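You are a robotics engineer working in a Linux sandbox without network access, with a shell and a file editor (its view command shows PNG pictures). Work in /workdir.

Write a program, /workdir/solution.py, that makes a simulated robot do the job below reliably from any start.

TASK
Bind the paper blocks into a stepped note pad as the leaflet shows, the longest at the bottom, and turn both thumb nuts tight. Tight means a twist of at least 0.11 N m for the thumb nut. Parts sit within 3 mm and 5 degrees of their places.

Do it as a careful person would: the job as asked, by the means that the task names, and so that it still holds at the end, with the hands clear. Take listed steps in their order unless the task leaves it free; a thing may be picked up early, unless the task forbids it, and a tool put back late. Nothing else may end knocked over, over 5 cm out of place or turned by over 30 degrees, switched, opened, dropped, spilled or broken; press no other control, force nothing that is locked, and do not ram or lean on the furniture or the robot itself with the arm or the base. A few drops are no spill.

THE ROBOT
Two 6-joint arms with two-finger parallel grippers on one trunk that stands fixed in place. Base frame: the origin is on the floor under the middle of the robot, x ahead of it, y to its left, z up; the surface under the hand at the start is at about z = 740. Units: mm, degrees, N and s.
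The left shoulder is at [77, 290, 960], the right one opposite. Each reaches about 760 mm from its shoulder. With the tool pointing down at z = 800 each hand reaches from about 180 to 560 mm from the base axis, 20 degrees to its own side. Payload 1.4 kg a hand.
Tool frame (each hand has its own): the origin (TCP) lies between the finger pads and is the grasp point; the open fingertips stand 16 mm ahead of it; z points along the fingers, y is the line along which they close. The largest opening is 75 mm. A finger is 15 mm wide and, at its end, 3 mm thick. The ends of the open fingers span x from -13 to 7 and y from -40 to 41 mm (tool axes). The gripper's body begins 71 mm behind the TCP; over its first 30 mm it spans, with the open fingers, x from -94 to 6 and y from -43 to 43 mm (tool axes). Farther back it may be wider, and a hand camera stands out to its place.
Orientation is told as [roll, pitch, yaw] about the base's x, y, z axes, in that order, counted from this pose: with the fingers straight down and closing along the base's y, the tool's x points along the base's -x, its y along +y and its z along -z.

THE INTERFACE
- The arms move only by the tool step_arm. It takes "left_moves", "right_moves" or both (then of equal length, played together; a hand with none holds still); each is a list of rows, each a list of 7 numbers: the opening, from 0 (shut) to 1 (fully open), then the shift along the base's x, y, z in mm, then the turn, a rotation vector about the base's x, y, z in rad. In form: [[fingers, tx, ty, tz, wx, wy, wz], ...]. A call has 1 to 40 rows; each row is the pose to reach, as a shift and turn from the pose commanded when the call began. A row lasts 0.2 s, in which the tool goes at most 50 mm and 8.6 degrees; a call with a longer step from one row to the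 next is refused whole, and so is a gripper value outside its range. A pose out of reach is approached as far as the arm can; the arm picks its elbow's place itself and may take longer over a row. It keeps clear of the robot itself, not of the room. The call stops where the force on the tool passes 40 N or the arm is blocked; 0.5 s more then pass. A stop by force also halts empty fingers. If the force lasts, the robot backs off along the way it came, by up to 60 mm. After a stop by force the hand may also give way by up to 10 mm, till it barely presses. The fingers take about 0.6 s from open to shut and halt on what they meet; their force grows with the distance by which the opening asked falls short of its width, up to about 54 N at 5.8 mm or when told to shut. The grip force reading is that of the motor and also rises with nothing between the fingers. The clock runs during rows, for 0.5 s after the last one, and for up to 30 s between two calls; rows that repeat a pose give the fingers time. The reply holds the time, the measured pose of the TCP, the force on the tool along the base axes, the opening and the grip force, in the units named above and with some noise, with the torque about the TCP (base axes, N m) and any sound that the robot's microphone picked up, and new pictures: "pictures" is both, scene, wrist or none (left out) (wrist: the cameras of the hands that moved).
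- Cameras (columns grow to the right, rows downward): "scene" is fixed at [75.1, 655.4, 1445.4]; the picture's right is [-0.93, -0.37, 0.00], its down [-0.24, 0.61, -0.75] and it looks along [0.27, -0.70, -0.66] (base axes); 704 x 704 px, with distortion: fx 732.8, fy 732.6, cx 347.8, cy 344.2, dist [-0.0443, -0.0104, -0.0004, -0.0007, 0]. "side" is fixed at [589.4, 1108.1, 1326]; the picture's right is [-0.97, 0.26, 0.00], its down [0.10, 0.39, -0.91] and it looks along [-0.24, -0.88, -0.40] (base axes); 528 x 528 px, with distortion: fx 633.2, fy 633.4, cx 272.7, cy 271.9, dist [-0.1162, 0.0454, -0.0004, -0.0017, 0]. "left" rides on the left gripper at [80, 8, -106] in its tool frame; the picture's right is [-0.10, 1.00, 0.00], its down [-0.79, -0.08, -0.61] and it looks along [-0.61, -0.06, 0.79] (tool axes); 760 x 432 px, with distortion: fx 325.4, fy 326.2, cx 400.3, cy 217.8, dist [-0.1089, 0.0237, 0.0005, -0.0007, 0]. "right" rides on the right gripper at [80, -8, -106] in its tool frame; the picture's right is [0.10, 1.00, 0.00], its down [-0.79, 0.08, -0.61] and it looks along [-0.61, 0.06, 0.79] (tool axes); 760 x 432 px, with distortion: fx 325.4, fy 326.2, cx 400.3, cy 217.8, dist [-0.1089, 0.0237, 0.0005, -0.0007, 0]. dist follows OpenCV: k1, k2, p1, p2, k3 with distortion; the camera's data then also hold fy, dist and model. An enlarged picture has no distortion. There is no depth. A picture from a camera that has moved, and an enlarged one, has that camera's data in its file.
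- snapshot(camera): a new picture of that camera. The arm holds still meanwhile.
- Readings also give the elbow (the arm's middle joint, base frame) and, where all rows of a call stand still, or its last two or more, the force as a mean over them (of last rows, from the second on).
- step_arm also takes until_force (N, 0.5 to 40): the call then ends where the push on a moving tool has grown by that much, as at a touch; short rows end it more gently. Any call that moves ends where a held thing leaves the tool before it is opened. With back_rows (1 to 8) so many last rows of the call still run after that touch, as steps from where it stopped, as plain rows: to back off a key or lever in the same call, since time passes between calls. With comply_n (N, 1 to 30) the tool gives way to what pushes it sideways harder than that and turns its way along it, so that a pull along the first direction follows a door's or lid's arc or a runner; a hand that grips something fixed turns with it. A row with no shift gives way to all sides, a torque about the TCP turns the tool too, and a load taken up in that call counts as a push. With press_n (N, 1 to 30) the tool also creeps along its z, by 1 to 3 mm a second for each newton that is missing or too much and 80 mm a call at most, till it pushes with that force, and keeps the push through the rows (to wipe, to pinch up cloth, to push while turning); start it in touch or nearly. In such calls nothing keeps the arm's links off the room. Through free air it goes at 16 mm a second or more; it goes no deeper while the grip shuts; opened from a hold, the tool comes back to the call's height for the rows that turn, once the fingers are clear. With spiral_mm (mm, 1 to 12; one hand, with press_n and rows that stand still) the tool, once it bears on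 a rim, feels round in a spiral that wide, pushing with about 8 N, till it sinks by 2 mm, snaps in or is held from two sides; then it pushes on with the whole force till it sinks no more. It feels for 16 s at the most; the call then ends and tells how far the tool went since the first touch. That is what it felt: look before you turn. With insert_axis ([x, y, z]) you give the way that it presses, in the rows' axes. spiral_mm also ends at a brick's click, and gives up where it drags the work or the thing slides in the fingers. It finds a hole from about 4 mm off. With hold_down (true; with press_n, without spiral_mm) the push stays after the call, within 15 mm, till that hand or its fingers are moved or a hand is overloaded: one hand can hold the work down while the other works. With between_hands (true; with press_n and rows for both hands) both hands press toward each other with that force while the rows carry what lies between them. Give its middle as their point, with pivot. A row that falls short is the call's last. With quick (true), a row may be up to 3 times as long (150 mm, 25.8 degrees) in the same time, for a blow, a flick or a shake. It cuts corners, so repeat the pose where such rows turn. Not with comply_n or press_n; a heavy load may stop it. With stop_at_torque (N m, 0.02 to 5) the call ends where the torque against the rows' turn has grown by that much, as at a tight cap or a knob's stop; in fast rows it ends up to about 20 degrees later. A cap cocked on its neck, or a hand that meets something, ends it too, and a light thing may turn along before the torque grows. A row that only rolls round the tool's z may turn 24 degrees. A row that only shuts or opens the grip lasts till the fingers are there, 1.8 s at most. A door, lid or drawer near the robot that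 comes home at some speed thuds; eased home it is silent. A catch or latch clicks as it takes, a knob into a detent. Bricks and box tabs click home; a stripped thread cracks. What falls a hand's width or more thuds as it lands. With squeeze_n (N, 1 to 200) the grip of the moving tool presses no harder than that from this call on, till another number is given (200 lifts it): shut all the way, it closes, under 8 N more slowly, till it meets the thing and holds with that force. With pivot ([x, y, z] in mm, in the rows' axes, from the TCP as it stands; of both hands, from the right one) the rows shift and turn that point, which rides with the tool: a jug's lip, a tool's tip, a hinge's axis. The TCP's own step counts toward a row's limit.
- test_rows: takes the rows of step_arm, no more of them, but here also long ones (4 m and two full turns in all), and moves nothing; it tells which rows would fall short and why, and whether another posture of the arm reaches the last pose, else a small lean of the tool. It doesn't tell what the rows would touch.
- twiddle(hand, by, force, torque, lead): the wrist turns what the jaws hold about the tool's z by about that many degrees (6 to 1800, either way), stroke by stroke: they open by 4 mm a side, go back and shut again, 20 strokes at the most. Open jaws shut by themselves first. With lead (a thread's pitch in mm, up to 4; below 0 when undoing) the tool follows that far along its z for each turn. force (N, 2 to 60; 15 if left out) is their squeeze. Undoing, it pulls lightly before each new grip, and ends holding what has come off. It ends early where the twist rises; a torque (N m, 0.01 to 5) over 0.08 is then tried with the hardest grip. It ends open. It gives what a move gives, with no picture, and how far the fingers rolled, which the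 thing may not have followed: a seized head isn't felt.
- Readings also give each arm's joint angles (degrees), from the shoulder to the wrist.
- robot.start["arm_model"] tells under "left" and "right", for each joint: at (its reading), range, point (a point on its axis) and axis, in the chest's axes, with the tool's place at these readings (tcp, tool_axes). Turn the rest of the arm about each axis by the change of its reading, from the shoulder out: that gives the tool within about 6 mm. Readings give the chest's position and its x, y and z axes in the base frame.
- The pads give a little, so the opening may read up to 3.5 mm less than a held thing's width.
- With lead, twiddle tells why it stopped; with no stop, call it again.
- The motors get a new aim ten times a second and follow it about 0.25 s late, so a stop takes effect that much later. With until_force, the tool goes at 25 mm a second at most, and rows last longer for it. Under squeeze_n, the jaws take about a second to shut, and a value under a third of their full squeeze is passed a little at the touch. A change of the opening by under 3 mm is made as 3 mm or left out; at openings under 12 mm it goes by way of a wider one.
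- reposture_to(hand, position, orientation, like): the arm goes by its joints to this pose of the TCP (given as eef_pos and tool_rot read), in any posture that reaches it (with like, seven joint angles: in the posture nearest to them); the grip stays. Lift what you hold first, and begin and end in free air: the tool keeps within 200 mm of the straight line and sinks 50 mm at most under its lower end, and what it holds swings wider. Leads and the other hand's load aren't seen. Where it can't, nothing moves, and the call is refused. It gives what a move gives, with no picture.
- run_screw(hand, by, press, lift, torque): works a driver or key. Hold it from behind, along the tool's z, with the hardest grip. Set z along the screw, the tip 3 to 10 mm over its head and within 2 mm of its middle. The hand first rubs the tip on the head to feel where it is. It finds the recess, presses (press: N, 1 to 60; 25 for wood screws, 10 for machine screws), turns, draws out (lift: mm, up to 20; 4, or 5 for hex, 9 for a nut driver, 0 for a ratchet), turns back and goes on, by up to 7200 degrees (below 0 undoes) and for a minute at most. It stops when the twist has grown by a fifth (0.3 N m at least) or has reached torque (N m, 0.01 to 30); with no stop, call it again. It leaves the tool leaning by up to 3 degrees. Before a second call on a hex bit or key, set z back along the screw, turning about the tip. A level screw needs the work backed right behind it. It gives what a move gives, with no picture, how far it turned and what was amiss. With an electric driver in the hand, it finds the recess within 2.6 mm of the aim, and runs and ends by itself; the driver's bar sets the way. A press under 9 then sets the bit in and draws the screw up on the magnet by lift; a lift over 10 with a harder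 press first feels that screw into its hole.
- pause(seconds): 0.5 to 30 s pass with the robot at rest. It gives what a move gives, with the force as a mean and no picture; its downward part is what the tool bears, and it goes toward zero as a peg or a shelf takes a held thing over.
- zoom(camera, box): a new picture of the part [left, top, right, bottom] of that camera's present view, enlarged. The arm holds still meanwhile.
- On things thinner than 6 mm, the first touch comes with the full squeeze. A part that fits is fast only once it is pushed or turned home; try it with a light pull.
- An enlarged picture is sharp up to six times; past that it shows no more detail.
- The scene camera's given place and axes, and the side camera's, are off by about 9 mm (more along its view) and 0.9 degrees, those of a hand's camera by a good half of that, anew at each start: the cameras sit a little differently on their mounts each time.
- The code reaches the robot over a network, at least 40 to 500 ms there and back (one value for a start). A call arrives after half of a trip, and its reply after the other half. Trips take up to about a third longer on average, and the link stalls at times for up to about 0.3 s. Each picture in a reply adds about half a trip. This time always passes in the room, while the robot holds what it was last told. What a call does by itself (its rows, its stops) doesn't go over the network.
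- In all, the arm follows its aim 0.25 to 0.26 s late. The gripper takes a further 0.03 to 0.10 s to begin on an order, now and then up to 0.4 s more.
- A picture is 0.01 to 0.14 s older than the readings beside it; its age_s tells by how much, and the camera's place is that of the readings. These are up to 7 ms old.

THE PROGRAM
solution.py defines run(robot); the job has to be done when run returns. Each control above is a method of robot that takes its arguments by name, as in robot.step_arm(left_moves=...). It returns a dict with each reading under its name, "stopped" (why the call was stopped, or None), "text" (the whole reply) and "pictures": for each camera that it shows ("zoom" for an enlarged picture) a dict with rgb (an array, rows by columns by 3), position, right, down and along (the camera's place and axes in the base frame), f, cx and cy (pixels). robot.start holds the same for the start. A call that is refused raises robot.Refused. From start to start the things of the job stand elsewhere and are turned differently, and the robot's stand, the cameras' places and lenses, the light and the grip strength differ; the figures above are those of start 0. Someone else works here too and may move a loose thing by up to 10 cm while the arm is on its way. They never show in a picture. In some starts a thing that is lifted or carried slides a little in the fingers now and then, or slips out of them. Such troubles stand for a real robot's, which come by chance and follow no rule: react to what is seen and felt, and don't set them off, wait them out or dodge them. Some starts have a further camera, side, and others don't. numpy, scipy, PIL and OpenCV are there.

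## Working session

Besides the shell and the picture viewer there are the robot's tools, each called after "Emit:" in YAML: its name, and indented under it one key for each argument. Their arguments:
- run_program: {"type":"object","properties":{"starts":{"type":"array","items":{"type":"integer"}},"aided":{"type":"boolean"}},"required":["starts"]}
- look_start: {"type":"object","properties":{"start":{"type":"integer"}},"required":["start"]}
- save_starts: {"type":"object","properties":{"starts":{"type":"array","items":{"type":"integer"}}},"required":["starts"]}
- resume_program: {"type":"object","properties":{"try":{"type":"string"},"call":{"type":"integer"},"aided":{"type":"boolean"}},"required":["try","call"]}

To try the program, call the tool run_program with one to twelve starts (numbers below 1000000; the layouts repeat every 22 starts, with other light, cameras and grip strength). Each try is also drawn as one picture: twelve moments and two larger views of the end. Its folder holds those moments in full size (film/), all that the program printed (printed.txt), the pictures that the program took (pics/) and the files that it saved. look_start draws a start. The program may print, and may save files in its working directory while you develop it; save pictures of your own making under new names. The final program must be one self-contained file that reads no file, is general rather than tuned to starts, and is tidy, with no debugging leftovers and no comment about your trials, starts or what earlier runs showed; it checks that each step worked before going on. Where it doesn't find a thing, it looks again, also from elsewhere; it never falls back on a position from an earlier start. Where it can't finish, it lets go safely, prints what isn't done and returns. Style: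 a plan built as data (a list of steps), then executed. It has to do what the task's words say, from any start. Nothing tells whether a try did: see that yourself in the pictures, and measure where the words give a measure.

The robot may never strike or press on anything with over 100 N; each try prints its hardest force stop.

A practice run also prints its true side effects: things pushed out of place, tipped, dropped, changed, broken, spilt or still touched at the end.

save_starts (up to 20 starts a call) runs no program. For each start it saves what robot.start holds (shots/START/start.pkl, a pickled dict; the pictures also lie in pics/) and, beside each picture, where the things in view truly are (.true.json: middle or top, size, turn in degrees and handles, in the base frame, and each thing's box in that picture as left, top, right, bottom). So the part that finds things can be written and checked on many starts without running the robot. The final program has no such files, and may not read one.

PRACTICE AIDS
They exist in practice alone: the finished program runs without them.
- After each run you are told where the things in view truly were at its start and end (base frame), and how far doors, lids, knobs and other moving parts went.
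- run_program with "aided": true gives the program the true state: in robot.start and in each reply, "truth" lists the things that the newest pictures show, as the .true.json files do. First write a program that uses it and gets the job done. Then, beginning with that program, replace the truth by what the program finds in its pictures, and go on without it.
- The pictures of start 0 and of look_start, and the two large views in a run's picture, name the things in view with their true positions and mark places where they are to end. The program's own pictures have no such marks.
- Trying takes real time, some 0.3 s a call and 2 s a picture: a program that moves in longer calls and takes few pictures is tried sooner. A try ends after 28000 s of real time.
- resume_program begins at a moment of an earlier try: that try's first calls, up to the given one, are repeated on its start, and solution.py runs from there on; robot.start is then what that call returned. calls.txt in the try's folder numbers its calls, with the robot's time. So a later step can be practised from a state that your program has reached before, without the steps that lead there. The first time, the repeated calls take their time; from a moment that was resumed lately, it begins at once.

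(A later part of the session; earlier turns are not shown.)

```bash
cd /workdir; cat src/f_parts.py src/f_search.py src/g_room.py
```

```text
# ---------------------------------------------------------------- the parts
# A part's frame: origin in the middle of its underside, x toward its holes, z up.

HOLE_RADIUS, HOLE_INSET, WIDTH, LABEL = 3.25, 10.5, 56, (-26.4, 2.2, -22.3, 22.3)
NUT_RADIUS, NUT_HEIGHT, COLLAR_RADIUS, COLLAR_HEIGHT = 8, 15, 5.5, 5
NUTS_PLACE = (POST_X - 9, POST_X + 9, -POST_Y - 9, POST_Y + 9, 30, POST_TOP + NUT_HEIGHT + 3)
BRASS, NUT_CORNER = (0.09, -0.56), flat((-2, 0, 5.5))
PLATES = [          # from the bottom up: name, length, thickness, tint, and whether it has a label
    ("purple paper block", 134, 3, (0.08, 0.68)), ("blue paper block", 126, 3, (-0.41, 0.62)),
    ("teal paper block", 118, 3, (-0.72, 0.30)), ("green paper block", 110, 3, (-0.51, -0.04)),
    ("yellow paper block", 102, 3, (0.02, -0.46)), ("orange paper block", 94, 3, (0.32, -0.27)),
    ("red paper block", 86, 3, (0.58, 0.19)), ("pink paper block", 78, 3, (0.19, 0.38)),
    ("front cover", 70, 2, (0.09, -0.12), True), ("binding bar", 22, 5, (0.14, -0.17))]


def rectangle(box, count):
    """The edges round a box's top, with so many points on each."""
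    top = corners(box)[4:]
    return np.vstack([segment(top[k - 1], top[k], norm(top[k] - top[k - 1]) / count) for k in range(4)])


class Part:
    pose = None             # where it was last seen
    mounted = False         # whether it is on the posts
    tried = ()              # the hands and tilts with which it has been reached for
    ways = (0,)             # the turns that leave its outline alike but not the part


class Plate(Part):
    """A paper block, the cover or the bar: a flat box with two holes."""
    squeeze, lean, smooth = 10, 10, True

    def __init__(self, name, length, thickness, tint, label=False):
        self.name, self.length, self.thickness = name, length, thickness
        self.box = (-length / 2, length / 2, -WIDTH / 2, WIDTH / 2, 0, thickness)
        self.two_way = length < WIDTH           # the bar has its holes along its middle
        self.headings, self.ways = (range(0, 180, 6), (0,)) if self.two_way else (range(0, 360, 6), (0, 180))
        self.holes = X * (0 if self.two_way else length / 2 - HOLE_INSET)
        self.spots = self.holes + grid([0], (POST_Y, -POST_Y), [thickness])
        self.marks = np.vstack([ring(spot, HOLE_RADIUS, 64 if self.two_way else 12) for spot in self.spots])
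        face = grid(np.linspace(-1, 1, 2 if self.two_way else 7) * (length / 2 - 3.5), np.linspace(-24.5, 24.5, 7), [thickness])
        self.patches = [(tint, face)]
        if label:
            self.marks = np.vstack([self.marks, rectangle((*LABEL, 0, thickness), 8)])
            self.patches = [(tint, face[face[:, 0] > 9]), (WHITE, grid((-20, -5), (-15, -5, 5, 15), [thickness]))]
        self.features = np.split(rectangle(self.box, 12), 4) + [self.marks[::5 if self.two_way else 1]]
        self.outline = np.vstack(self.features)
        self.around = rectangle(np.add(self.box, (-4, 4, -4, 4, 0, 0)), 6)[:, :3]

    def edges(self, eye):
        edges = np.vstack([box_edges(self.box, 1.5), self.marks])
        return edges[~hidden(edges[:, :3], eye, self.box)]

    def grips(self, rough):
        """Ways to hold it: cost, frame of the fingertips' lowest corner, width held, and turns that leave it alike."""
        if self.two_way:
            along = range(-19, 14, 4) if rough else [-3]
            return [(cost + dear + abs(x + 3) / 2, flat((0, 0, 0), yaw) @ flat((x, 0, -depth)), width, (0, 180))
                    for dear, yaws, width, xs in ((0, (0, 180), WIDTH, [-2.5]), (30, (90, -90), self.length, along))
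                    for yaw in yaws for x in xs for cost, depth in ((0, 2), (2, -0.7), (25, -2))]
        depths = ((0, 4.5), (25, 1.5), (50, -0.6))
        square = [(cost + 0.25 * abs(x + 4) + 0.5 * max(0, x - self.holes[0] + 25), flat((x, 0, -depth)), WIDTH, (0,))
                  for x in np.arange(-28, 21, 4.0) if x > 6 - self.length / 2 for cost, depth in depths]
        backward = [(cost + 60, flat((x, 0, -depth), 180), WIDTH, (0,)) for x in (-10, 4, 18) for cost, depth in depths]
        askew = [(cost + 70, flat((x, 0, -depth), 16 * way) @ frame(rot(X * rad(3 * way))), WIDTH + 4, (0,))
                 for x in (-16, -28) for cost, depth in depths[:2] for way in (1, -1) if rough]
        rolled = [(cost + 80 + abs(roll) + abs(x) / 2, flat((x, 0, -depth - WIDTH / 2 * np.tan(rad(abs(roll))))) @ frame(rot(X * rad(roll))),
                   WIDTH - 3, (0,)) for x in np.arange(10 - self.length / 2, self.length / 2, 9) for cost, depth in depths[1:]
                  for roll in (0, 5, -5, 10, -10, 17, -17, 25, -25) if rough]
        return square + backward + askew + rolled


class Nut(Part):
    """A thumb nut. It is knurled, and so is best measured in pictures that are not enlarged."""
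    name, thickness, squeeze, lean, smooth = "thumb nut", NUT_HEIGHT, 25, 0.1, False
    box, holes, spots, headings = (-NUT_RADIUS, NUT_RADIUS, -NUT_RADIUS, NUT_RADIUS, 0, NUT_HEIGHT), np.zeros(3), np.zeros((0, 3)), [0]
    outline = ring(Z * NUT_HEIGHT, NUT_RADIUS - 0.7, 24)
    features = [outline]
    around = ring(Z * 11, NUT_RADIUS + 6, 16)[:, :3]
    patches = [(BRASS, np.vstack([ring(Z * height, radius, 8) for height, radius in ((NUT_HEIGHT, 4.5), (7, 4))])[:, :3])]

    def grips(self, rough):
        return [(abs(yaw) / 15, flat((0, 0, 0), yaw) @ NUT_CORNER, 2 * NUT_RADIUS, (-yaw,)) for yaw in range(-120, 121, 15)]

    def edges(self, eye):
        def near_side(edges):
            return ((eye - edges[:, :3]) * edges[:, :3] * (1, 1, 0)).sum(1) > 0

        knurl = (COLLAR_HEIGHT, NUT_HEIGHT - 1)
        rims = np.vstack([ring(np.zeros(3), COLLAR_RADIUS, 36)] + [ring(Z * height, NUT_RADIUS - 0.15, 48) for height in knurl])
        edges = np.vstack([rims[near_side(rims)], flanks(np.zeros(3), COLLAR_RADIUS, 0, COLLAR_HEIGHT, eye, 0.7)])
        sight, top = eye - edges[:, :3], ring(Z * NUT_HEIGHT, NUT_RADIUS - 0.7, 48)
        under = edges[:, :2] + sight[:, :2] * np.maximum(COLLAR_HEIGHT - edges[:, 2:3], 0) / np.maximum(sight[:, 2:], 1e-3)
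        return np.vstack([edges[norm(under, axis=1) > NUT_RADIUS - 0.3], top[~near_side(top)],
                          flanks(np.zeros(3), NUT_RADIUS - 0.1, *knurl, eye, 1)])


def fit_part(part, views, pose, prior, widths=(3, 2, 1.5, 1), expected=None):
    """Fit a part's pose to views. Returns the pose and the share of its edges that were found."""
    sights = [(view, part.edges(apply(inv(pose), view.pose[:3, 3]))) for view in views]
    pose, _, share = fit_edges(sights, pose, prior, widths, expected)
    return pose, share


def fit_held(part, views, tool_pose, hold, slack):
    """Fit a part that lies between the fingers and may have slid or tipped there by about slack (mm, degrees).

    Returns the pose and the share of its edges that were found, less a toll for having moved.
    """
    def fit(start):
        pose, share = fit_part(part, views, start, prior, (4, 3, 2, 1.5, 1))
        slip = offset(pose, tool_pose @ hold)
        return pose, share - 0.005 * (norm(slip[:3]) + np.degrees(norm(slip[3:])))

    slides, tips = np.linspace(-slack, slack, 13), rad(np.linspace(-slack, slack, 7))
    poses = [tool_pose @ frame(rot(Y * tip), TIP + (x, 0, z)) @ shifted(hold, -TIP) for x in slides for z in slides for tip in tips]
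    edges = part.edges(apply(inv(tool_pose @ hold), views[0].pose[:3, 3]))[::2]
    scores = sum(edge_scores(view, edges, poses, slack / 4 * (1 + 2 * k)) for k, view in enumerate(views))
    starts = [tool_pose @ hold] + [poses[k] for k in np.argsort(-scores)[:4]]
    axes = np.kron(np.eye(2), hold[:3, :3])
    prior = axes.T @ spread_of((slack, 0.6, slack), (1.2, slack, 1.2)) @ axes
    return max(map(fit, starts), key=lambda found: found[1])


# ---------------------------------------------------------------- finding parts

GRAIN, SEARCH_LEVEL, PADDED = 1.5, 14, (675, 288)
BENCH = np.stack(np.meshgrid(np.arange(TABLE_FRONT - 10, 135, GRAIN), np.arange(-460, 460, GRAIN), [SEARCH_LEVEL]), -1)[:, :, 0]


def layers(part, view):
    """Edges, dark spots and the part's colours, on a level grid over the bench: x along columns, y along rows."""
    pixels = view.project(BENCH)
    plan = View(dict(rgb=view.sample(pixels), f=1, cx=0, cy=0), None, view.cast)
    plan.free = cv2.erode(view.shows(pixels).astype(np.uint8), np.ones((3, 3)))
    grey = cv2.GaussianBlur(np.log(plan.image.mean(2) + 10), (0, 0), 1.2)
    xx, xy, yy = (cv2.Sobel(grey, -1, 2 - k, k, scale=1 / 4) for k in range(3))
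    dent = np.maximum(xx + yy - np.hypot(xx - yy, 2 * xy), 0) * plan.free
    spots = cv2.GaussianBlur(cv2.dilate(dent / (dent + 0.03), np.ones((3, 3))), (0, 0), 0.8)
    return np.array([*np.moveaxis(plan.directions(1.2), 2, 0), spots, *(plan.likeness(tint)[..., 0] for tint, _ in part.patches)])


def template(part, heading):
    """What those layers should hold about a part with this heading."""
    turn, kernel = rot(Z * rad(heading)).T, np.zeros((3 + len(part.patches), *PADDED), np.float32)
    dx, dy, _ = (part.outline[:, 3:6] @ turn).T
    terms = [(0, part.outline, 2 * (dy * dy - dx * dx)), (1, part.outline, -4 * dx * dy), (2, part.spots, 1), (3, part.around, -0.5)]
    for layer, points, weights in terms + [(3 + k, points, 1 / len(part.patches)) for k, (_, points) in enumerate(part.patches)]:
        columns, rows, _ = np.round(-points[:, :3] @ turn / GRAIN).astype(int).T
        np.add.at(kernel[layer], (rows, columns), weights / max(len(points), 1))
    return kernel


def candidates(part, view, count):
    """The likeliest poses of a part that lies about level anywhere in the view, each with its score."""
    spectra = fft.rfft2(layers(part, view).astype(np.float32), PADDED)
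    best, which, found = np.full(BENCH.shape[:2], -np.inf), 0, []
    for heading in part.headings:
        score = fft.irfft2((spectra * fft.rfft2(template(part, heading))).sum(0), PADDED)[:best.shape[0], :best.shape[1]]
        best, which = np.maximum(best, score), np.where(score > best, heading, which)
    best[(BENCH[..., 0] > LEAFLET_FOOT - 8) & (abs(BENCH[..., 1]) < LEAFLET_HALF)] = -np.inf
    for _ in range(count):
        cell = np.unravel_index(np.argmax(best), best.shape)
        found.append((best[cell], flat(BENCH[cell] - Z * part.thickness, which[cell])))
        best[norm(BENCH - BENCH[cell], axis=2) < 12] = -np.inf
    return found


def colour_seen(part, view, poses):
    """For each pose: the share of the part's top that has its colour, the share in view, and the colour around it."""
    def shares(tint, points):
        return view.sample(view.project(spread_out(poses, points)), view.likeness(tint)).mean(1)
    like, free = np.mean([shares(*patch) for patch in part.patches], 0).T
    return like, free, shares(part.patches[0][0], part.around)[:, 0]


def fitness(part, view, poses, blur):
    """How well the part's colour and outline fit the view, at each of the poses."""
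    like, free, around = colour_seen(part, view, poses)
    leaning = np.arccos(np.minimum(poses[:, 2, 2], 1))
    return like - 0.3 * free - 0.5 * around + (blur + 1) * edge_scores(view, part.outline, poses, blur) - 0.5 * leaning


def hunt(part, view, pose, shift, depth, lean):
    """Narrow in on a part from a rough pose, by drawing poses about the best ones so far."""
    sight = (view.pose - pose)[:3, 3] / (view.pose - pose)[2, 3]
    spread = spread_of((shift, shift, 0.1), (lean, lean, shift * (len(part.headings) > 1)))
    spread[:3, :3] += depth ** 2 * np.outer(sight, sight)
    middle, chance = np.zeros(6), np.random.default_rng(0)
    for blur in (3, 3, 2, 2, 1.5, 1.5, 1, 1):
        steps = chance.multivariate_normal(middle, spread, 250)
        best = steps[np.argsort(-fitness(part, view, scattered(pose, steps), blur))[:20]]
        spread = 0.25 * spread + (best - middle).T @ (best - middle) / len(best)
        middle = best[:10].mean(0)
    return scattered(pose, middle[None])[0]


def in_sight(part, view, pose, steep=0.4):
    """The share of the part's outline that the view shows; nothing if the line of sight is less steep than this."""
    sight = (view.pose - pose)[:3, 3]
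    facing = sight @ pose[:3, 2] > steep * norm(sight) and abs(sight @ view.pose[:3, 0]) < 0.62 * norm(sight)
    return facing * view.shows(view.project(apply(pose, part.outline[:, :3]))).mean()


def underside(part, inset):
    """Points over a part's underside."""
    if isinstance(part, Nut):
        return ring(np.zeros(3), NUT_RADIUS - 3 * inset, 12)[:, :3]
    return grid(*(np.linspace(low + inset, high - inset, int((high - low) / 3)) for low, high in (part.box[:2], part.box[2:4])), [0])


def floor_under(points, things, slack=np.inf):
    """The height of the highest thing at each point that is no more than slack above it."""
    heights = np.zeros(len(points))
    for pose, box in things:
        local = (points - pose[:3, 3]) @ pose[:3, :3]
        top = points[:, 2] + (box[5] - local[:, 2]) / pose[2, 2]
        inside = ((local[:, :2] > box[0:4:2]) & (local[:, :2] < box[1:4:2])).all(1) & (top < points[:, 2] + slack)
        heights = np.maximum(heights, top * inside)
    return heights


def rested(part, pose, eye, things):
    """The pose, slid along the line of sight to the nearest place where the part rests on the jig or the things."""
    shifts = np.outer(np.arange(-15, 15, 0.2), (eye - pose[:3, 3]) / (eye[2] - pose[2, 3]))
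    points = (apply(pose, underside(part, 1.5)) + shifts[:, None]).reshape(-1, 3)
    gaps = points[:, 2] - np.maximum(floor_under(points, SURFACES), floor_under(points, things, 6))
    return shifted(pose, shifts[np.argmin(abs(gaps.reshape(len(shifts), -1).min(1)) + 0.2 * abs(shifts[:, 2]))])


def measure(part, views, pose, things):
    """Fit a part that rests on the jig or the things. Returns its pose and the share of its edges that were found."""
    pose, _ = fit_part(part, views, pose, spread_of(3, (part.lean / 3, part.lean / 3, 3)), (4, 3, 2, 1.5, 1))
    level = lean_of(pose) < 3
    if level:
        pose = flat(pose[:3, 3], yaw_of(pose))
    lean = 0.2 if level else 1.5
    return fit_part(part, views, rested(part, pose, views[0].pose[:3, 3], things), spread_of((2, 2, 0.1), (lean, lean, 2)))


def colour_share(part, view, pose):
    like, free, _ = np.ravel(colour_seen(part, view, pose[None]))
    return like / max(free, 0.2)


def faintest(part, view, pose):
    """How clearly the view shows the faintest of the part's features."""
    scores = []
    for edges in part.features:
        shown = view.shows(view.project(apply(pose, edges[:, :3])))
        if shown.mean() > 0.45:
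            scores.append(edge_scores(view, edges[shown], pose[None], 1.5)[0])
    LOG("   sides", None, None, None, np.round(np.array(scores) * 100).astype(int))
    return min(scores, default=0)


# ---------------------------------------------------------------- room for the hand

TIP = np.array([5.2, 0, 16])            # the fingertips' lowest corner when the tool leans forward
HAND_CORNERS = corners((-94, 6, -56, 56, -101, -60))
TIP_POINTS = np.array([np.array(a) + (np.array(b) - a) * part for part in (0, 0.1, 0.2, 0.35, 0.55, 0.75, 1) for a, b in (
    ((5.2, 0, 16), (5, 0, -12)), ((5.2, 3, 16), (5, 8.5, -12)), ((0, 0, 16), (-10, 0, -12)), ((0, 3, 16), (-10, 7, -12)),
    ((-5.7, 0, 16), (-28, 0, -10)), ((-5.7, 3, 16), (-28, 4, -10)))])
TILTS = range(0, 49, 3)


def gripping(corner, tilt):
    """The tool's pose that puts the fingertips' lowest corner at the origin of this frame."""
    return corner @ tool((0, 0, 0), 0, tilt) @ frame(origin=-TIP)


def closed_on(part, grip):
    """The tool's pose in a part's frame once the fingers, closing from this pose, have squared and centred the part."""
    tip = apply(grip, TIP)
    grip = flat(tip, -wrap(yaw_of(grip), 90) * isinstance(part, Plate)) @ shifted(grip, -tip)
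    across = rot(Z * rad(yaw_of(grip))) @ Y
    return shifted(grip, -across * (across @ tip))


def open_for(width):
    return min(width + 12, 75)


def pokes(points, things, side, above):
    """Whether a point comes within these margins of a thing, given as (pose, box)."""
    for pose, box in things:
        local = (points - pose[:3, 3]) @ pose[:3, :3]
        if ((local > np.subtract(box[0::2], side)) & (local < np.add(box[1::2], (side, side, above)))).all(1).any():
            return True
    return False


def has_room(hand, pose, openings, things, margin=1.5):
    """Whether the fingers, at these openings, the gripper and its camera are clear of the things and the room."""
    tips = apply(pose, np.vstack([finger(TIP_POINTS, opening, way) for opening in openings for way in (1, -1)]))
    body, camera = apply(pose, HAND_CORNERS), apply(pose, hand.mount[None, :3, 3])
    everything = np.vstack([tips - (8, 0, 0), body, camera + (15, -20, 0)])
    if (everything[:, 0] - LEAFLET_FOOT - everything[:, 2] * np.tan(LEAFLET_LEAN) > -15).any():
        return False
    if tips[:, 2].min() < margin - 1.3 or camera[0, 2] < 28 or everything[:, 1].min() < WALL:
        return False
    return not (pokes(tips, things, margin, margin - 1.3) or pokes(body, things, 5, 5) or pokes(camera, things, 25, 22))


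def can_close(hand, pose, width, things, margin=1.5):
    """Whether the hand can come down to this pose and close on this width."""
    openings = np.linspace(width, open_for(width), 3)
    return all(has_room(hand, shifted(pose, Z * lift), openings, things, margin) for lift in (0, 8))


def elbow_bend(hand, poses):
    """The least bend of the elbow at these poses; 0 where one is out of reach or near a joint's limit or the deck."""
    angles, least = hand.rest, 180
    for pose in poses:
        angles, miss = hand.solve(pose, angles, margin=4)
        if miss > 0.5 or not hand.clears_deck(angles):
            return 0
        least = min(least, angles[2])
    return least


def choose_grip(hands, part, pose, targets, things):
    """The best way to take a part from a pose to the targets, or None.

    Returns the hand, the tool's pose in the part's frame, the width held and the turn to give the targets.
    """
    grips = part.grips(rough=not targets)
    options = sorted((grip[0] + tilt + 3 * max(tilt - 36, 12 - tilt, 0), tilt, k) for k, grip in enumerate(grips) for tilt in TILTS)
    best, lowest = None, np.inf
    for cost, tilt, k in options:
        if cost >= lowest:
            break
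        _, corner, width, turns = grips[k]
        grip = gripping(corner, tilt)
        if not can_close(hands[0], pose @ grip, width, things):
            continue
        for hand in hands:
            taking = elbow_bend(hand, [pose @ grip, shifted(pose @ grip, Z * 45)])
            for turn in [flat((0, 0, 0), yaw) for yaw in turns if taking > LEAST_BEND]:
                goals = [target @ turn @ grip for target in targets]
                placing = elbow_bend(hand, goals) * all(has_room(hand, shifted(goal, Z * 5), [width], []) for goal in goals[:1])
                total = cost + max(60 - placing, 0) + max(50 - taking, 0) + 2 * (hand.way * pose[1, 3] < 0)
                total += sum(4 + 8 * (abs(tilt - earlier) < 5) for other, earlier in part.tried if other is hand)
                if placing > LEAST_BEND and total < lowest:
                    best, lowest = (hand, grip, width, turn), total
    return best


def choose_shove(hands, part, things):
    """A way to push a plate along by one end, near its lower edge, so that it swings away from what that edge lies against.

    Returns the hand, the tool's pose behind the plate and the shift to make, or None.
    """
    low, far = -np.sign(part.pose[2, 1]) or 1, np.sign(part.pose[0, 0]) or 1
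    for end, length, veer, inset, depth in product((far, -far), (50, 25), (0.25, 0.12, 0), (4, 7, 11, 16, 28), (3, 0)):
        push = rot(Z * rad(yaw_of(part.pose))) @ (-end, -low * veer, 0) * (length + 8)
        reached = apply(shifted(part.pose, push), underside(part, 0))
        if reached[:, 0].max() > LEAFLET_FOOT or pokes(reached, [thing for thing in things if thing[1] == Nut.box], 8, 5):
            continue
        tip = apply(part.pose, (end * (part.length / 2 + 8), low * (WIDTH / 2 - inset), 0)) - Z * depth
        for tilt, hand in product(TILTS[2::2], sorted(hands, key=lambda hand: abs(hand.heading_to(tip)))):
            poses = [shifted(gripping(flat(tip, wrap(yaw_of(part.pose), 180)), tilt), push * k / 8) for k in range(9)]
            if (all(has_room(hand, pose, [0], FIXTURES + things) for pose in poses)
                    and has_room(hand, poses[0], [0], [(part.pose, part.box)]) and elbow_bend(hand, poses[::8]) > 35):
                return hand, poses[0], push
    return None


def lies_on(other, part):
    """Whether some of another part lies over this one or touches it."""
    points = apply(inv(part.pose) @ other.pose, underside(other, 0))
    return pokes(points[points[:, 2] > -2], [(np.eye(4), part.box)], 1, 40)


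def free_places(part, others, near):
    """Poses in which a part would lie level and clear of the posts and the other parts, the nearest first."""
    spots, base = grid(np.arange(-160, 61, 10), np.arange(-280, 281, 20), (0, 30, -30, 60, -60, 90, -90)), underside(part, 0)
    clear = grid(*(np.linspace(low - 16, high + 16, 16) for low, high in (part.box[:2], part.box[2:4])), [0])
    for x, y, yaw in spots[np.argsort(norm(spots[:, :2] - near, axis=1) + 0.5 * abs(spots[:, 2]))]:
        place = flat((x, y, 0), yaw)
        heights = floor_under(apply(place, base), FIXTURES)
        bearing = base[heights > heights.max() - 0.2]
        if (bearing @ ring(np.zeros(3), 1, 12)[:, :3].T).max(0).min() > 6 and not floor_under(apply(place, clear), others + PAD).any():
            yield shifted(place, Z * heights.max())
```

```bash
cd /workdir; cat src/h_cell.py
```

```text
# ---------------------------------------------------------------- moving about and looking

TINTED = 0.17               # the least share of a part's top that shows its colour, even in the hand's shadow
SURVEY_HEIGHT = 270
SURVEY = [(-130, -150), (30, -150), (30, 150), (-130, 150)]
MORE_SPOTS = [(-50, -210), (-50, -330), (-50, 0), (-50, 230), (-150, -280), (-150, 0), (-150, 280), (50, -290), (50, 0), (50, 290)]


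def viewpoint(hand, spot, height, heading, tilt):
    """Tool pose whose camera, at this height, sees the spot clear of the fingers."""
    sight, pose = rot(Z * rad(heading)) @ (np.tan(rad(tilt + 19)), 0, -1), tool((0, 0, 0), heading, tilt)
    return shifted(pose, spot - sight * (height - spot[2]) - apply(pose, hand.mount[:3, 3]))


class Cell:
    """The two hands, the jig and the parts on it."""

    def __init__(self, robot):
        self.robot, self.busy = robot, None
        self.hands = [Hand(robot, name) for name in ("left", "right")]
        self.plates, self.nuts = [Plate(*row) for row in PLATES], [Nut(), Nut()]
        self.parts = self.plates + self.nuts

    def attempt(self, name, action, *arguments, **options):
        """Returns whether the action went through, and tells why if it did not."""
        try:
            action(*arguments, **options)
        except Exception as trouble:
            print(f"could not {name}: {trouble}")
            return False
        return True

    def things(self, *but):
        return [(part.pose, part.box) for part in self.parts if part not in but and part.pose is not None]

    def park(self, hand, ahead=380, height=1200, tilt=50):
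        """Hold a hand up on its own side, where the other arm passes under it."""
        self.busy = hand
        self.travel(hand, hand.to_job @ tool((ahead, 20 + 320 * hand.way, height), 0, tilt))
        self.busy = None

    def travel(self, hand, goal, **options):
        """Go to a pose over the top of everything, with the other hand out of the way."""
        if self.busy not in (None, hand):
            self.park(self.busy)
        self.busy = hand
        hand.move(*hand.route(goal), **options)

    def viewpoints(self, spot, height, hands, turn=0):
        """The hands and poses from which a spot can be seen, the best first."""
        options = []
        for hand in hands:
            toward = hand.heading_to(spot)
            for heading in (0, toward / 2, toward):
                for tilt in (0, 12, 24, 36):
                    pose = viewpoint(hand, spot, height, heading + turn, tilt)
                    if pose[2, 3] > 70 and has_room(hand, pose, [75], []) and elbow_bend(hand, [pose]) > 45:
                        options.append((tilt + 0.4 * abs(heading) + 0.3 * abs(toward) + 3 * (hand is not self.busy), hand, pose))
        return [option[1:] for option in sorted(options, key=lambda option: option[0])]

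    def look(self, hand, rough=False):
        """A picture from where the hand is, placed in the job frame; None if the jig is not made out in it."""
        shot = hand.snapshot()
        for rough in (False, True)[rough:]:
            (view,), share = hand.locate([shot], self.things(), rough)
            if share > FOUND:
                return view
            LOG("look failed", None, [view], None, hand.name, rough, share)
        return None

    def calibrate(self, hand):
        """Let a hand find its fingers, against the light leaflet, and then the jig. Returns whether it did."""
        spots = sorted(SURVEY, key=lambda spot: spot[0] - hand.way * spot[1])
        for _, pose in [found for spot in spots for found in self.viewpoints(np.r_[spot, 0], SURVEY_HEIGHT, [hand])[:1]][:3]:
            self.travel(hand, tool(pose[:3, 3], yaw_of(pose), 36), grip=75)
            if hand.find_fingers():
                hand.move(pose)
                view = self.look(hand, rough=True)
                if view:
                    hand.find_cast(view)
                    return True
        return False

    def find_jig(self):
        """Find the jig and keep the hands that can work on it."""
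        hands, shots = {hand.name: hand for hand in self.hands}, self.robot.start["pictures"]
        for _ in range(2):
            for hand in hands.values():
                hand.to_job = flat((0, 0, -TABLE_HEIGHT))
            views = [hands[name].view_of(shot) if name in hands else View(shot, shifted(camera_pose(shot), -Z * TABLE_HEIGHT))
                     for name, shot in shots.items()]
            for jig in guess_jig(views):
                for hand in hands.values():
                    self.park(hand)
                    hand.to_job = inv(shifted(jig, Z * TABLE_HEIGHT))
                able = [hand for hand in hands.values() if self.calibrate(hand)]
                if able:
                    self.hands = able
                    return
            for hand in hands.values():
                self.park(hand, 300, 1000, 15)
            shots = {name: self.robot.snapshot(camera=name)["pictures"][name] for name in shots}
        raise Trouble("the binding jig is not to be seen")

    def identify(self, part, hand, view, pose, known=False):
        """Look closely for a part about this pose and note where it is. Returns whether it is there."""
        depth, lean, steep, tinted, clear = (2, part.lean / 4, 0.25, TINTED, 0.75) if known else (8, part.lean, 0.4, 2 * TINTED, 0.85)
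        pose = hunt(part, view, pose, 2, depth, lean)
        if in_sight(part, view, pose, steep) < 0.4 or colour_share(part, view, pose) < tinted:
            return False
        views = [view] + ([hand.close_up(view, apply(pose, corners(part.box)))] if part.smooth else [])
        others = [other for other in self.parts if other is not part and other.name == part.name and other.pose is not None]
        fits = [measure(part, views, pose @ flat((0, 0, 0), yaw), self.things(part, *others)) for yaw in part.ways[:2 - known]]
        pose, share = max(fits, key=lambda fit: fit[1] + faintest(part, views[-1], fit[0]))
        colour, marks = colour_share(part, view, pose), faintest(part, views[-1], pose)
        twin = any(norm((other.pose - pose)[:2, 3]) < 10 for other in others)
        twin |= isinstance(part, Nut) and hidden(apply(pose, [Z * NUT_HEIGHT]), view.pose[:3, 3], NUTS_PLACE)[0]
        sunk = apply(pose, corners(part.box))[:, 2].min() < -4
        found = share > 0.52 and marks > 0.05 and share + marks > clear and colour > tinted and not (twin or sunk)
        LOG("identify", part, views, pose, found, "share", share, "col", colour, "marks", marks, pose[:3, 3], yaw_of(pose), lean_of(pose))
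        if found:
            part.pose = pose
        return found

    def search(self, wanted, last_seen=None):
        """Look the bench over, from more and more sides, till the wanted parts are seen."""
        spots = [(spot, SURVEY_HEIGHT, 0) for spot in SURVEY] + [(spot, 230, 0) for spot in MORE_SPOTS]
        spots += [(spot, 230, turn) for turn in (35, -35) for spot in SURVEY + MORE_SPOTS]
        if last_seen is not None:
            spots = [(last_seen[:2], SURVEY_HEIGHT, 0)] + sorted(spots, key=lambda s: norm(s[0] - last_seen[:2]) + 9 * abs(s[2]) - 3 * s[1])
        for part in wanted:
            part.pose = None
        for spot, height, turn in spots:
            for hand, pose in self.viewpoints(np.r_[spot, 0], height, self.hands, turn)[:1]:
                view = self.attempt("look from there", self.travel, hand, pose, grip=75) and self.look(hand)
                for part in [part for part in wanted if view and part.pose is None]:
                    for score, guess in candidates(part, view, 4):
                        if score > 1.5 and in_sight(part, view, guess) > 0.7 and self.identify(part, hand, view, guess):
                            break
            if all(part.pose is not None for part in wanted):
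                return
        raise Trouble("not to be seen: " + ", ".join(part.name for part in wanted if part.pose is None))

    def find_parts(self):
        self.search([part for part in self.parts if part.pose is None])
```

```bash
cd /workdir; cat src/i_job.py
```

```text
# ---------------------------------------------------------------- the job

ASIDE = (-120, 0)           # where things are put that are in the way
TIP_CLEARANCE = 4.5         # fingertips that open lower over the stack than this may drag its top block along
PITCH_PER_DEGREE = 0.8 / 360
RUN_SQUEEZE, FIRM_SQUEEZE = 15, 55      # the firm grip slips round a nut at about 0.2 N m
RESISTING, TIGHT, JAMMED = 0.2, 0.15, 0.45      # torques, as read, at which a stroke ends


class Job(Cell):
    level = BOARD[5]        # the top of the stack
    last_seen = None        # where the part in work was last known to be

    def take(self, part, hand, grip, width):
        """Pick a part up with this hold on it. Returns whether it did; if not, where it lies is noted anew."""
        planned = part.pose
        part.tried += ((hand, 180 - lean_of(grip)),)
        self.travel(hand, shifted(planned @ grip, Z * 40), grip=open_for(width))
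        view = self.look(hand)
        if not (view and self.identify(part, hand, view, planned, known=True)):
            self.search([part], planned[:3, 3])
            return False
        goal = part.pose @ grip
        if not can_close(hand, goal, width, FIXTURES + self.things(part), 0.7):
            return False
        hand.move(hand.nose_up(shifted(goal, Z * 16), TIP, 1.8))
        hand.glide(TIP, apply(goal, TIP) + Z * 6, step=1.2)
        for _ in range(3):
            hand.glide(TIP, apply(part.pose @ grip, TIP), step=1.2)
            view = self.look(hand) or hand.view_of(hand.snapshot())
            pose, share = fit_part(part, [view], part.pose, spread_of((1.5, 1.5, 0.3), (0.3, 0.3, 1.5)))
            miss = apply(inv(pose) @ view.pose @ inv(hand.mount), TIP) - apply(grip, TIP)
            LOG("  down", part, [view], pose, share, miss, colour_share(part, view, pose))
            if share < 0.45 or colour_share(part, view, pose) < TINTED:
                self.search([part], planned[:3, 3])
                return False
            part.pose = pose
            if (abs(miss) < (3, 2.5, 1.2)).all() and has_room(hand, shifted(pose @ grip, Z * miss[2]), [width], self.things(part)):
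                break
        else:
            return False
        hold = inv(closed_on(part, inv(part.pose) @ hand.pose))
        hand.fingers(0, squeeze_n=part.squeeze)
        hand.part, hand.hold, hand.width = part, hold, width
        self.last_seen, part.pose = part.pose[:3, 3], None
        LOG("grip", part, None, None, hand.name, hand.opening, 180 - lean_of(grip), apply(grip, TIP))
        if not hand.holds():
            hand.let_go()
            self.search([part], planned[:3, 3])
            return False
        hand.move(shifted(hand.pose, Z * 30))
        return True

    def fetch(self, part, targets, hands):
        """Get a part into a hand that can bring it to the targets. Returns the hand and the turn to give the targets."""
        for _ in range(7):
            if part.pose is None:
                self.search([part], self.last_seen)
            near = [other for other in self.parts if other is not part and not other.mounted and other.pose is not None
                    and norm((other.pose - part.pose)[:2, 3]) < 150]
            over = [other for other in near if lies_on(other, part) and other.pose[2, 3] > part.pose[2, 3] - 8]
            near = [other for other in near if other in over + self.nuts or not lies_on(part, other)]
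            way = None if over else choose_grip(hands, part, part.pose, targets, FIXTURES + self.things(part))
            if way is None:
                if not self.clear_way(part, targets, hands, over, near):
                    self.search(near + [part], part.pose[:3, 3])
                    raise Trouble(f"there is no way to take the {part.name}")
            elif self.take(part, *way[:3]):
                return way[0], way[3]
        raise Trouble(f"the {part.name} cannot be picked up")

    def clear_way(self, part, targets, hands, over, near):
        """Move what hinders the taking of a part, or else that part to where it is easier to take."""
        def can_take(pose, *but):
            return choose_grip(hands, part, pose, targets, FIXTURES + self.things(part, *but))

        if over:
            return any(self.set_aside(other) for other in sorted(over, key=lambda other: -other.pose[2, 3]))
        near = sorted(near, key=lambda other: other.box[1]) if can_take(part.pose, *near) else []
        return (any(can_take(part.pose, other) and self.set_aside(other) for other in near)
                or self.set_aside(part, can_take) or self.shove(part))

    def shove(self, part):
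        """Push a plate that is hemmed in along with the shut fingers. Returns whether there is a way to."""
        way = isinstance(part, Plate) and choose_shove(self.hands, part, self.things(part))
        if way:
            hand, start, push = way
            LOG("shove", part, None, None, hand.name, apply(start, TIP), 180 - lean_of(start), push)
            self.travel(hand, shifted(start, Z * 40), grip=0)
            self.look(hand)
            hand.move(shifted(start, Z * 8))
            self.look(hand)
            hand.move(start)
            hand.go(shifted(start, push), step=5, free=False, until_force=20)
            hand.move(shifted(hand.pose, Z * 12 - push / 6), shifted(hand.pose, Z * 50))
            self.search([part], part.pose[:3, 3] + push)
        return bool(way)

    def places_for(self, hand, part, grip, width, near):
        """Free places, the nearest first, where a hand with this hold on a part can lay it down."""
        things = FIXTURES + self.things(part)
        return (place for place in free_places(part, self.things(), near)
                if can_close(hand, shifted(place @ grip, Z * 6), width, things) and elbow_bend(hand, [place @ grip]) > 35)

    def set_aside(self, part, suits=None):
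        """Move a part to a free place that suits, or from where it can be taken again. Returns whether there is a way to."""
        def can_lift(pose, hands=self.hands):
            return choose_grip(hands, part, pose, [], FIXTURES + self.things(part))

        hands = sorted(self.hands, key=lambda hand: abs(hand.heading_to(part.pose[:3, 3])))
        for hand, grip, width, _ in filter(None, (can_lift(part.pose, [hand]) for hand in hands)):
            for place in filter(suits or can_lift, islice(self.places_for(hand, part, closed_on(part, grip), width, ASIDE), 0, 160, 8)):
                LOG("aside", part, None, None, hand.name, place[:3, 3], yaw_of(place))
                if self.take(part, hand, grip, width):
                    self.put_down(hand, place)
                return True
        return False

    def put_down(self, hand, place):
        """Lay what the hand holds down at this place."""
        part = hand.part
        self.travel(hand, shifted(place, Z * 20) @ inv(hand.hold))
        self.inspect(hand)
        goal = place @ inv(hand.hold)
        tips = apply(goal, np.vstack([finger(TIP_POINTS[:6], opening, way) for opening in (hand.width, 70) for way in (1, -1)]))
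        lift = max((floor_under(tips, FIXTURES) - tips[:, 2]).max() + 1, 0.3)
        hand.move(shifted(goal, Z * (lift + 6)))
        hand.glide(TIP, apply(goal, TIP) + Z * lift, step=1.2, dive=0.3, free=False)
        hand.let_go()
        part.pose = place

    def inspect(self, hand):
        """See where the hand is and how its part sits in it. Returns whether the part was made out."""
        part, shot, pose = hand.part, hand.snapshot(), hand.pose @ hand.hold
        close = hand.enlarge(hand.view_of(shot), apply(pose, corners((-30, 12, -30, 30, 0, 4)) + part.holes), 25)
        views, _ = hand.locate([shot, close], self.things() + [(pose, part.box)])
        tool_pose, fits = views[0].pose @ inv(hand.mount), []
        for slack in (5, 14):
            fits.append(fit_held(part, views, tool_pose, hand.hold, slack))
            if fits[-1][1] > 0.65:
                break
        pose, seen = max(fits, key=lambda fit: fit[1])
        LOG("inspect", part, views, pose, _, seen, "slip", offset(inv(tool_pose @ hand.hold) @ pose, np.eye(4)),
            "at", np.r_[apply(pose, part.holes), rotvec(pose[:3, :3])])
        if seen > 0.53:
            hand.hold = inv(hand.pose) @ pose
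        return seen > 0.53

    def lower_onto_posts(self, hand, seat, depth):
        """Lower the held part, in line with its seat, till the posts' tips are this deep in its holes."""
        part = hand.part
        spot = apply(seat, part.holes) * (1, 1, 0)

        def goal(height):
            return shifted(seat, Z * (height - seat[2, 3])) @ inv(hand.hold)

        def glide(height, **options):
            hand.glide(apply(hand.hold, part.holes), spot + Z * (POST_TOP + height), **options)

        for height in (14, 28, 42):
            self.travel(hand, goal(POST_TOP + height))
            if self.inspect(hand):
                break
        else:
            raise Trouble(f"the {part.name} is not made out between the fingers")
        for _ in range(6):
            if not has_room(hand, goal(POST_TOP), [hand.width], []):
                break
            hand.move(hand.nose_up(goal(POST_TOP + 13), apply(hand.hold, part.holes), 1.8))
            glide(7, step=1.2)
            self.inspect(hand)
            glide(2.5)
            for beyond in (3, 5):
                glide(-depth - beyond, free=False)
                seen, off = self.inspect(hand), apply(hand.pose @ hand.hold, part.holes) - spot
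                if not seen or off[2] > POST_TOP - 0.7 or norm(off[:2]) > 3:
                    break
                if off[2] < POST_TOP - depth:
                    return
        raise Trouble(f"the {part.name} does not go onto the posts")

    def seated(self, part, seat, hand):
        """Look whether a plate lies on the stack with the posts through its holes."""
        view = self.look(hand) or hand.view_of(hand.snapshot())
        views = [view, hand.close_up(view, apply(seat, corners((-30, 12, -30, 30, 0, 4)) + part.holes), 25)]
        pose, _ = fit_part(part, views, seat, spread_of((1.5, 1.5, 0.2), (0.2, 0.2, 1.5)), (4, 3, 2, 1.5, 1))
        pose, share = fit_part(part, views, pose, spread_of(1.5, 1.5))
        off, colour = offset(pose, seat), colour_share(part, view, pose)
        LOG("seated", part, views, pose, share, colour, off)
        return share > 0.55 and share + colour > 1.25 and (abs(off - np.r_[0, 0, 0.5, 0, 0, 0]) < (3.5, 3.5, 2.2, *rad((4, 4, 4)))).all()

    def view_pad(self):
        """Bring a hand to where it sees the posts."""
        for hand, pose in self.viewpoints(np.array([POST_X - 15, 0, self.level]), 190, self.hands)[:1]:
            self.travel(hand, pose, grip=75)
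            return hand
        raise Trouble("no hand can look at the posts")

    def thread(self, part):
        """Put a plate over the posts and down on the stack."""
        seat = flat(np.array([POST_X, 0, self.level]) - part.holes)
        if part.pose is not None or not self.seated(part, seat, self.view_pad()):
            hand, turn = self.fetch(part, [seat, shifted(seat, Z * (POST_TOP + 12 - self.level))], self.hands)
            self.lower_onto_posts(hand, seat @ turn, 2.2)
            lift = TIP_CLEARANCE - apply(inv(hand.hold), TIP)[2]
            if self.level + lift < apply(hand.pose @ hand.hold, part.holes)[2] - 1.5:
                hand.move(shifted(seat @ turn, Z * lift) @ inv(hand.hold), step=3, free=False)
            hand.let_go()
            if not (self.seated(part, seat, hand) or self.seated(part, seat, self.view_pad())):
                raise Trouble(f"the {part.name} does not lie flat on the stack")
        part.pose, part.mounted = seat, True
        self.level += part.thickness

    def stroke_plan(self, post):
        """The hand, its hold on a nut on this post, and the headings between which it can swing."""
        plans = []
        for hand in self.hands:
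            middle = hand.heading_to(post)
            for tilt in range(24, 49, 3):
                grip = gripping(NUT_CORNER, tilt)
                for half in (55, 47, 40, 30, 20):
                    poses = [flat(post, middle + part * half) @ grip for part in (-1, 0, 1)]
                    if elbow_bend(hand, poses) > 45 and all(has_room(hand, pose, [28], SURFACES) for pose in poses):
                        plans.append((tilt + max(tilt - 39, 0) - half, hand, grip, (middle + half, middle - half)))
                        break
        if not plans:
            raise Trouble("no hand can turn the nut")
        return min(plans, key=lambda plan: plan[0])[1:]

    def nut_on_post(self, nut, post, hand):
        """Look for the nut on its post. Returns its height over the bar, or None."""
        view = self.look(hand) or hand.view_of(hand.snapshot())
        fits = [fit_part(nut, [view], flat(post + Z * height), spread_of((0.7, 0.7, 2), 0.3)) for height in (0, 2, 4, 6)]
        pose, share = max(fits, key=lambda fit: fit[1])
        off = pose[:3, 3] - post
        LOG("nut", nut, [view], pose, share, colour_share(nut, view, pose), faintest(nut, view, pose), off)
        if share + faintest(nut, view, pose) < 0.85 or norm(off[:2]) > 3:
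            return None
        nut.pose = pose
        return off[2]

    def start_nut(self, nut, post):
        """Set a nut on a post and give it its first turn."""
        hand, _, ends = self.stroke_plan(post)
        first, last = np.mean(ends) + 12, np.mean(ends) - 25
        hand, turn = self.fetch(nut, [flat(post, first), flat(post, last), flat(post + Z * 20, first)], [hand])
        hand.hold = hand.hold @ inv(turn)
        self.lower_onto_posts(hand, flat(post, first), 0.7)
        nut.mounted = True
        hand.swing(inv(hand.hold), post * (1, 1, 0) + Z * (POST_TOP - 3), last, free=False)
        hand.let_go(30)

    def strokes(self, nut, post):
        """Bring a hand round the nut on a post. Returns functions that tell the nut's height and give it one stroke."""
        hand, grip, (first, last) = self.stroke_plan(post)
        middle = flat(post, (first + last) / 2) @ grip

        def height():
            found = self.nut_on_post(nut, post, hand)
            if found is None:
                nut.pose, nut.mounted, self.last_seen = None, False, post
                raise Trouble("the thumb nut is not on its post")
            return found

        def stroke(squeeze, torque, most=180):
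            """Returns the angle turned, and whether the twist grew by this torque."""
            centre, spare = np.r_[post[:2], nut.pose[2, 3]], max(first - last - most, 0) / 2
            hand.swing(grip, centre, first - spare)
            hand.fingers(0, squeeze_n=squeeze)
            gripped = abs(hand.opening - 2 * NUT_RADIUS) < 3
            stopped = gripped and hand.swing(grip, centre, last + spare, free=False, stop_at_torque=torque) or ""
            turned = first - spare - yaw_of(hand.pose @ inv(grip))
            LOG("stroke", None, None, None, squeeze, torque, hand.opening, turned, hand.reply[hand.name + "_torque"][2],
                apply(hand.pose @ inv(grip), np.zeros(3)) - centre, bool(stopped), hand)
            hand.fingers(open_for(2 * NUT_RADIUS))
            if not gripped or stopped and "torque" not in stopped and "left the tool" not in stopped:
                raise Trouble(stopped or "the fingers miss the thumb nut")
            nut.pose[2, 3] = max(centre[2] - PITCH_PER_DEGREE * turned, post[2])
            return turned, "torque" in stopped

        self.travel(hand, shifted(middle, Z * 35), grip=open_for(2 * NUT_RADIUS))
        above = height()
        hand.move(shifted(middle, Z * (above + 17)))
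        hand.move(shifted(middle, Z * height()))
        return height, stroke

    def screw_down(self, nut, side):
        """Start a nut on its post and run it down, with a light grip, till it meets the bar."""
        post = np.array([POST_X, side * POST_Y, self.level])
        if not nut.mounted and (nut.pose is not None or self.nut_on_post(nut, post, self.view_pad()) is None):
            self.start_nut(nut, post)
        nut.mounted = True
        height, stroke = self.strokes(nut, post)
        heights = [height()]
        while heights[-1] > 1 and (len(heights) < 4 or heights[-1] < heights[-4] - 1):
            turned = 0
            while turned < min(1, heights[-1] - 0.3) / PITCH_PER_DEGREE:
                turned += max(stroke(RUN_SQUEEZE, JAMMED)[0], 30)
            heights.append(height())
        if heights[-1] > 2:
            raise Trouble("the thumb nut does not run down its post")

    def tighten(self, nut, side):
        """Turn a nut with a firm grip till it resists, and on till the fingers slip round it."""
        if not nut.mounted:
            self.screw_down(nut, side)
        height, stroke = self.strokes(nut, np.array([POST_X, side * POST_Y, self.level]))
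        slips = 0
        for _ in range(12):
            if slips < 2 and stroke(FIRM_SQUEEZE, RESISTING)[1]:
                stroke(FIRM_SQUEEZE, JAMMED, 50)
                slips += 1
        if not stroke(FIRM_SQUEEZE, TIGHT)[1] or height() > 2:
            raise Trouble("the thumb nut is not tight on the bar")

    def recover(self):
        """After a mishap: lay down whatever is held, unless it is on the thread, and open the fingers."""
        for hand in self.hands:
            part = hand.part
            if part and not part.mounted:
                for place in islice(self.places_for(hand, part, inv(hand.hold), hand.width, hand.pose[:2, 3] - (60, 0)), 0, 30, 10):
                    if not (hand.part and hand.holds()) or self.attempt(f"lay the {part.name} down", self.put_down, hand, place):
                        break
            if hand.part or hand.grip == 0:
                self.last_seen = hand.pose[:3, 3]
                hand.let_go()

    def finish(self):
        for hand in self.hands:
            self.park(hand)


def make_plan(job):
    """The steps of the job: what each is called, what does it, and with what."""
    plan = [("find the jig", job.find_jig, ()), ("find the parts", job.find_parts, ())]
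    plan += [(f"put the {plate.name} on the posts", job.thread, (plate,)) for plate in job.plates]
    nuts = list(zip(("left", "right"), job.nuts, (1, -1)))
    plan += [(f"screw the {name} thumb nut down", job.screw_down, (nut, side)) for name, nut, side in nuts]
    plan += [(f"tighten the {name} thumb nut", job.tighten, (nut, side)) for name, nut, side in nuts[::-1]]
    return plan + [("take the hands clear", job.finish, ())]


def execute(job, plan):
    """Do the steps in order, each with a few tries."""
    for index, (name, action, arguments) in enumerate(plan):
        STEP_HOOK(job, index, name)
        for _ in range(4):
            if job.attempt(name, action, *arguments):
                break
            job.attempt("free the hands", job.recover)
        else:
            job.attempt("take the hands clear", job.finish)
            print("not done:", "; ".join(step[0] for step in plan[index:]))
            return
    print("done")


def run(robot):
    job = Job(robot)
    execute(job, make_plan(job))
```

```bash
cd /workdir; cat dev/build.py; cat dev/wrap.py; python3 dev/build.py final; wc solution.py; grep -n "LOG\|STEP_HOOK" solution.py | head; cp solution.py dev/final_054.py
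```

```text
import glob,sys,ast
src=''.join(open(f).read() for f in sorted(glob.glob('/workdir/src/[a-z]_*.py')))
open('/workdir/dev/sol.py','w').write(src)
lines=src.split('\n'); drop=set()
for n in ast.walk(ast.parse(src)):
    if isinstance(n,ast.Expr) and lines[n.lineno-1].strip().startswith(('LOG(','STEP_HOOK(')): drop|=set(range(n.lineno-1,n.end_lineno))
final='\n'.join(l for k,l in enumerate(lines) if k not in drop); ast.parse(final)
assert 'LOG' not in final and 'HOOK' not in final
open('/workdir/dev/final.py','w').write(final)
if len(sys.argv)>1: open('/workdir/solution.py','w').write(final)
import sys; sys.path.insert(0,'/workdir/dev')
from dv import *
def run(robot):
    HOOK.update(stop=None,most=8)
    try: sol.run(Rec(robot))
    except Stop: pass
 1679 11255 86669 solution.py
```

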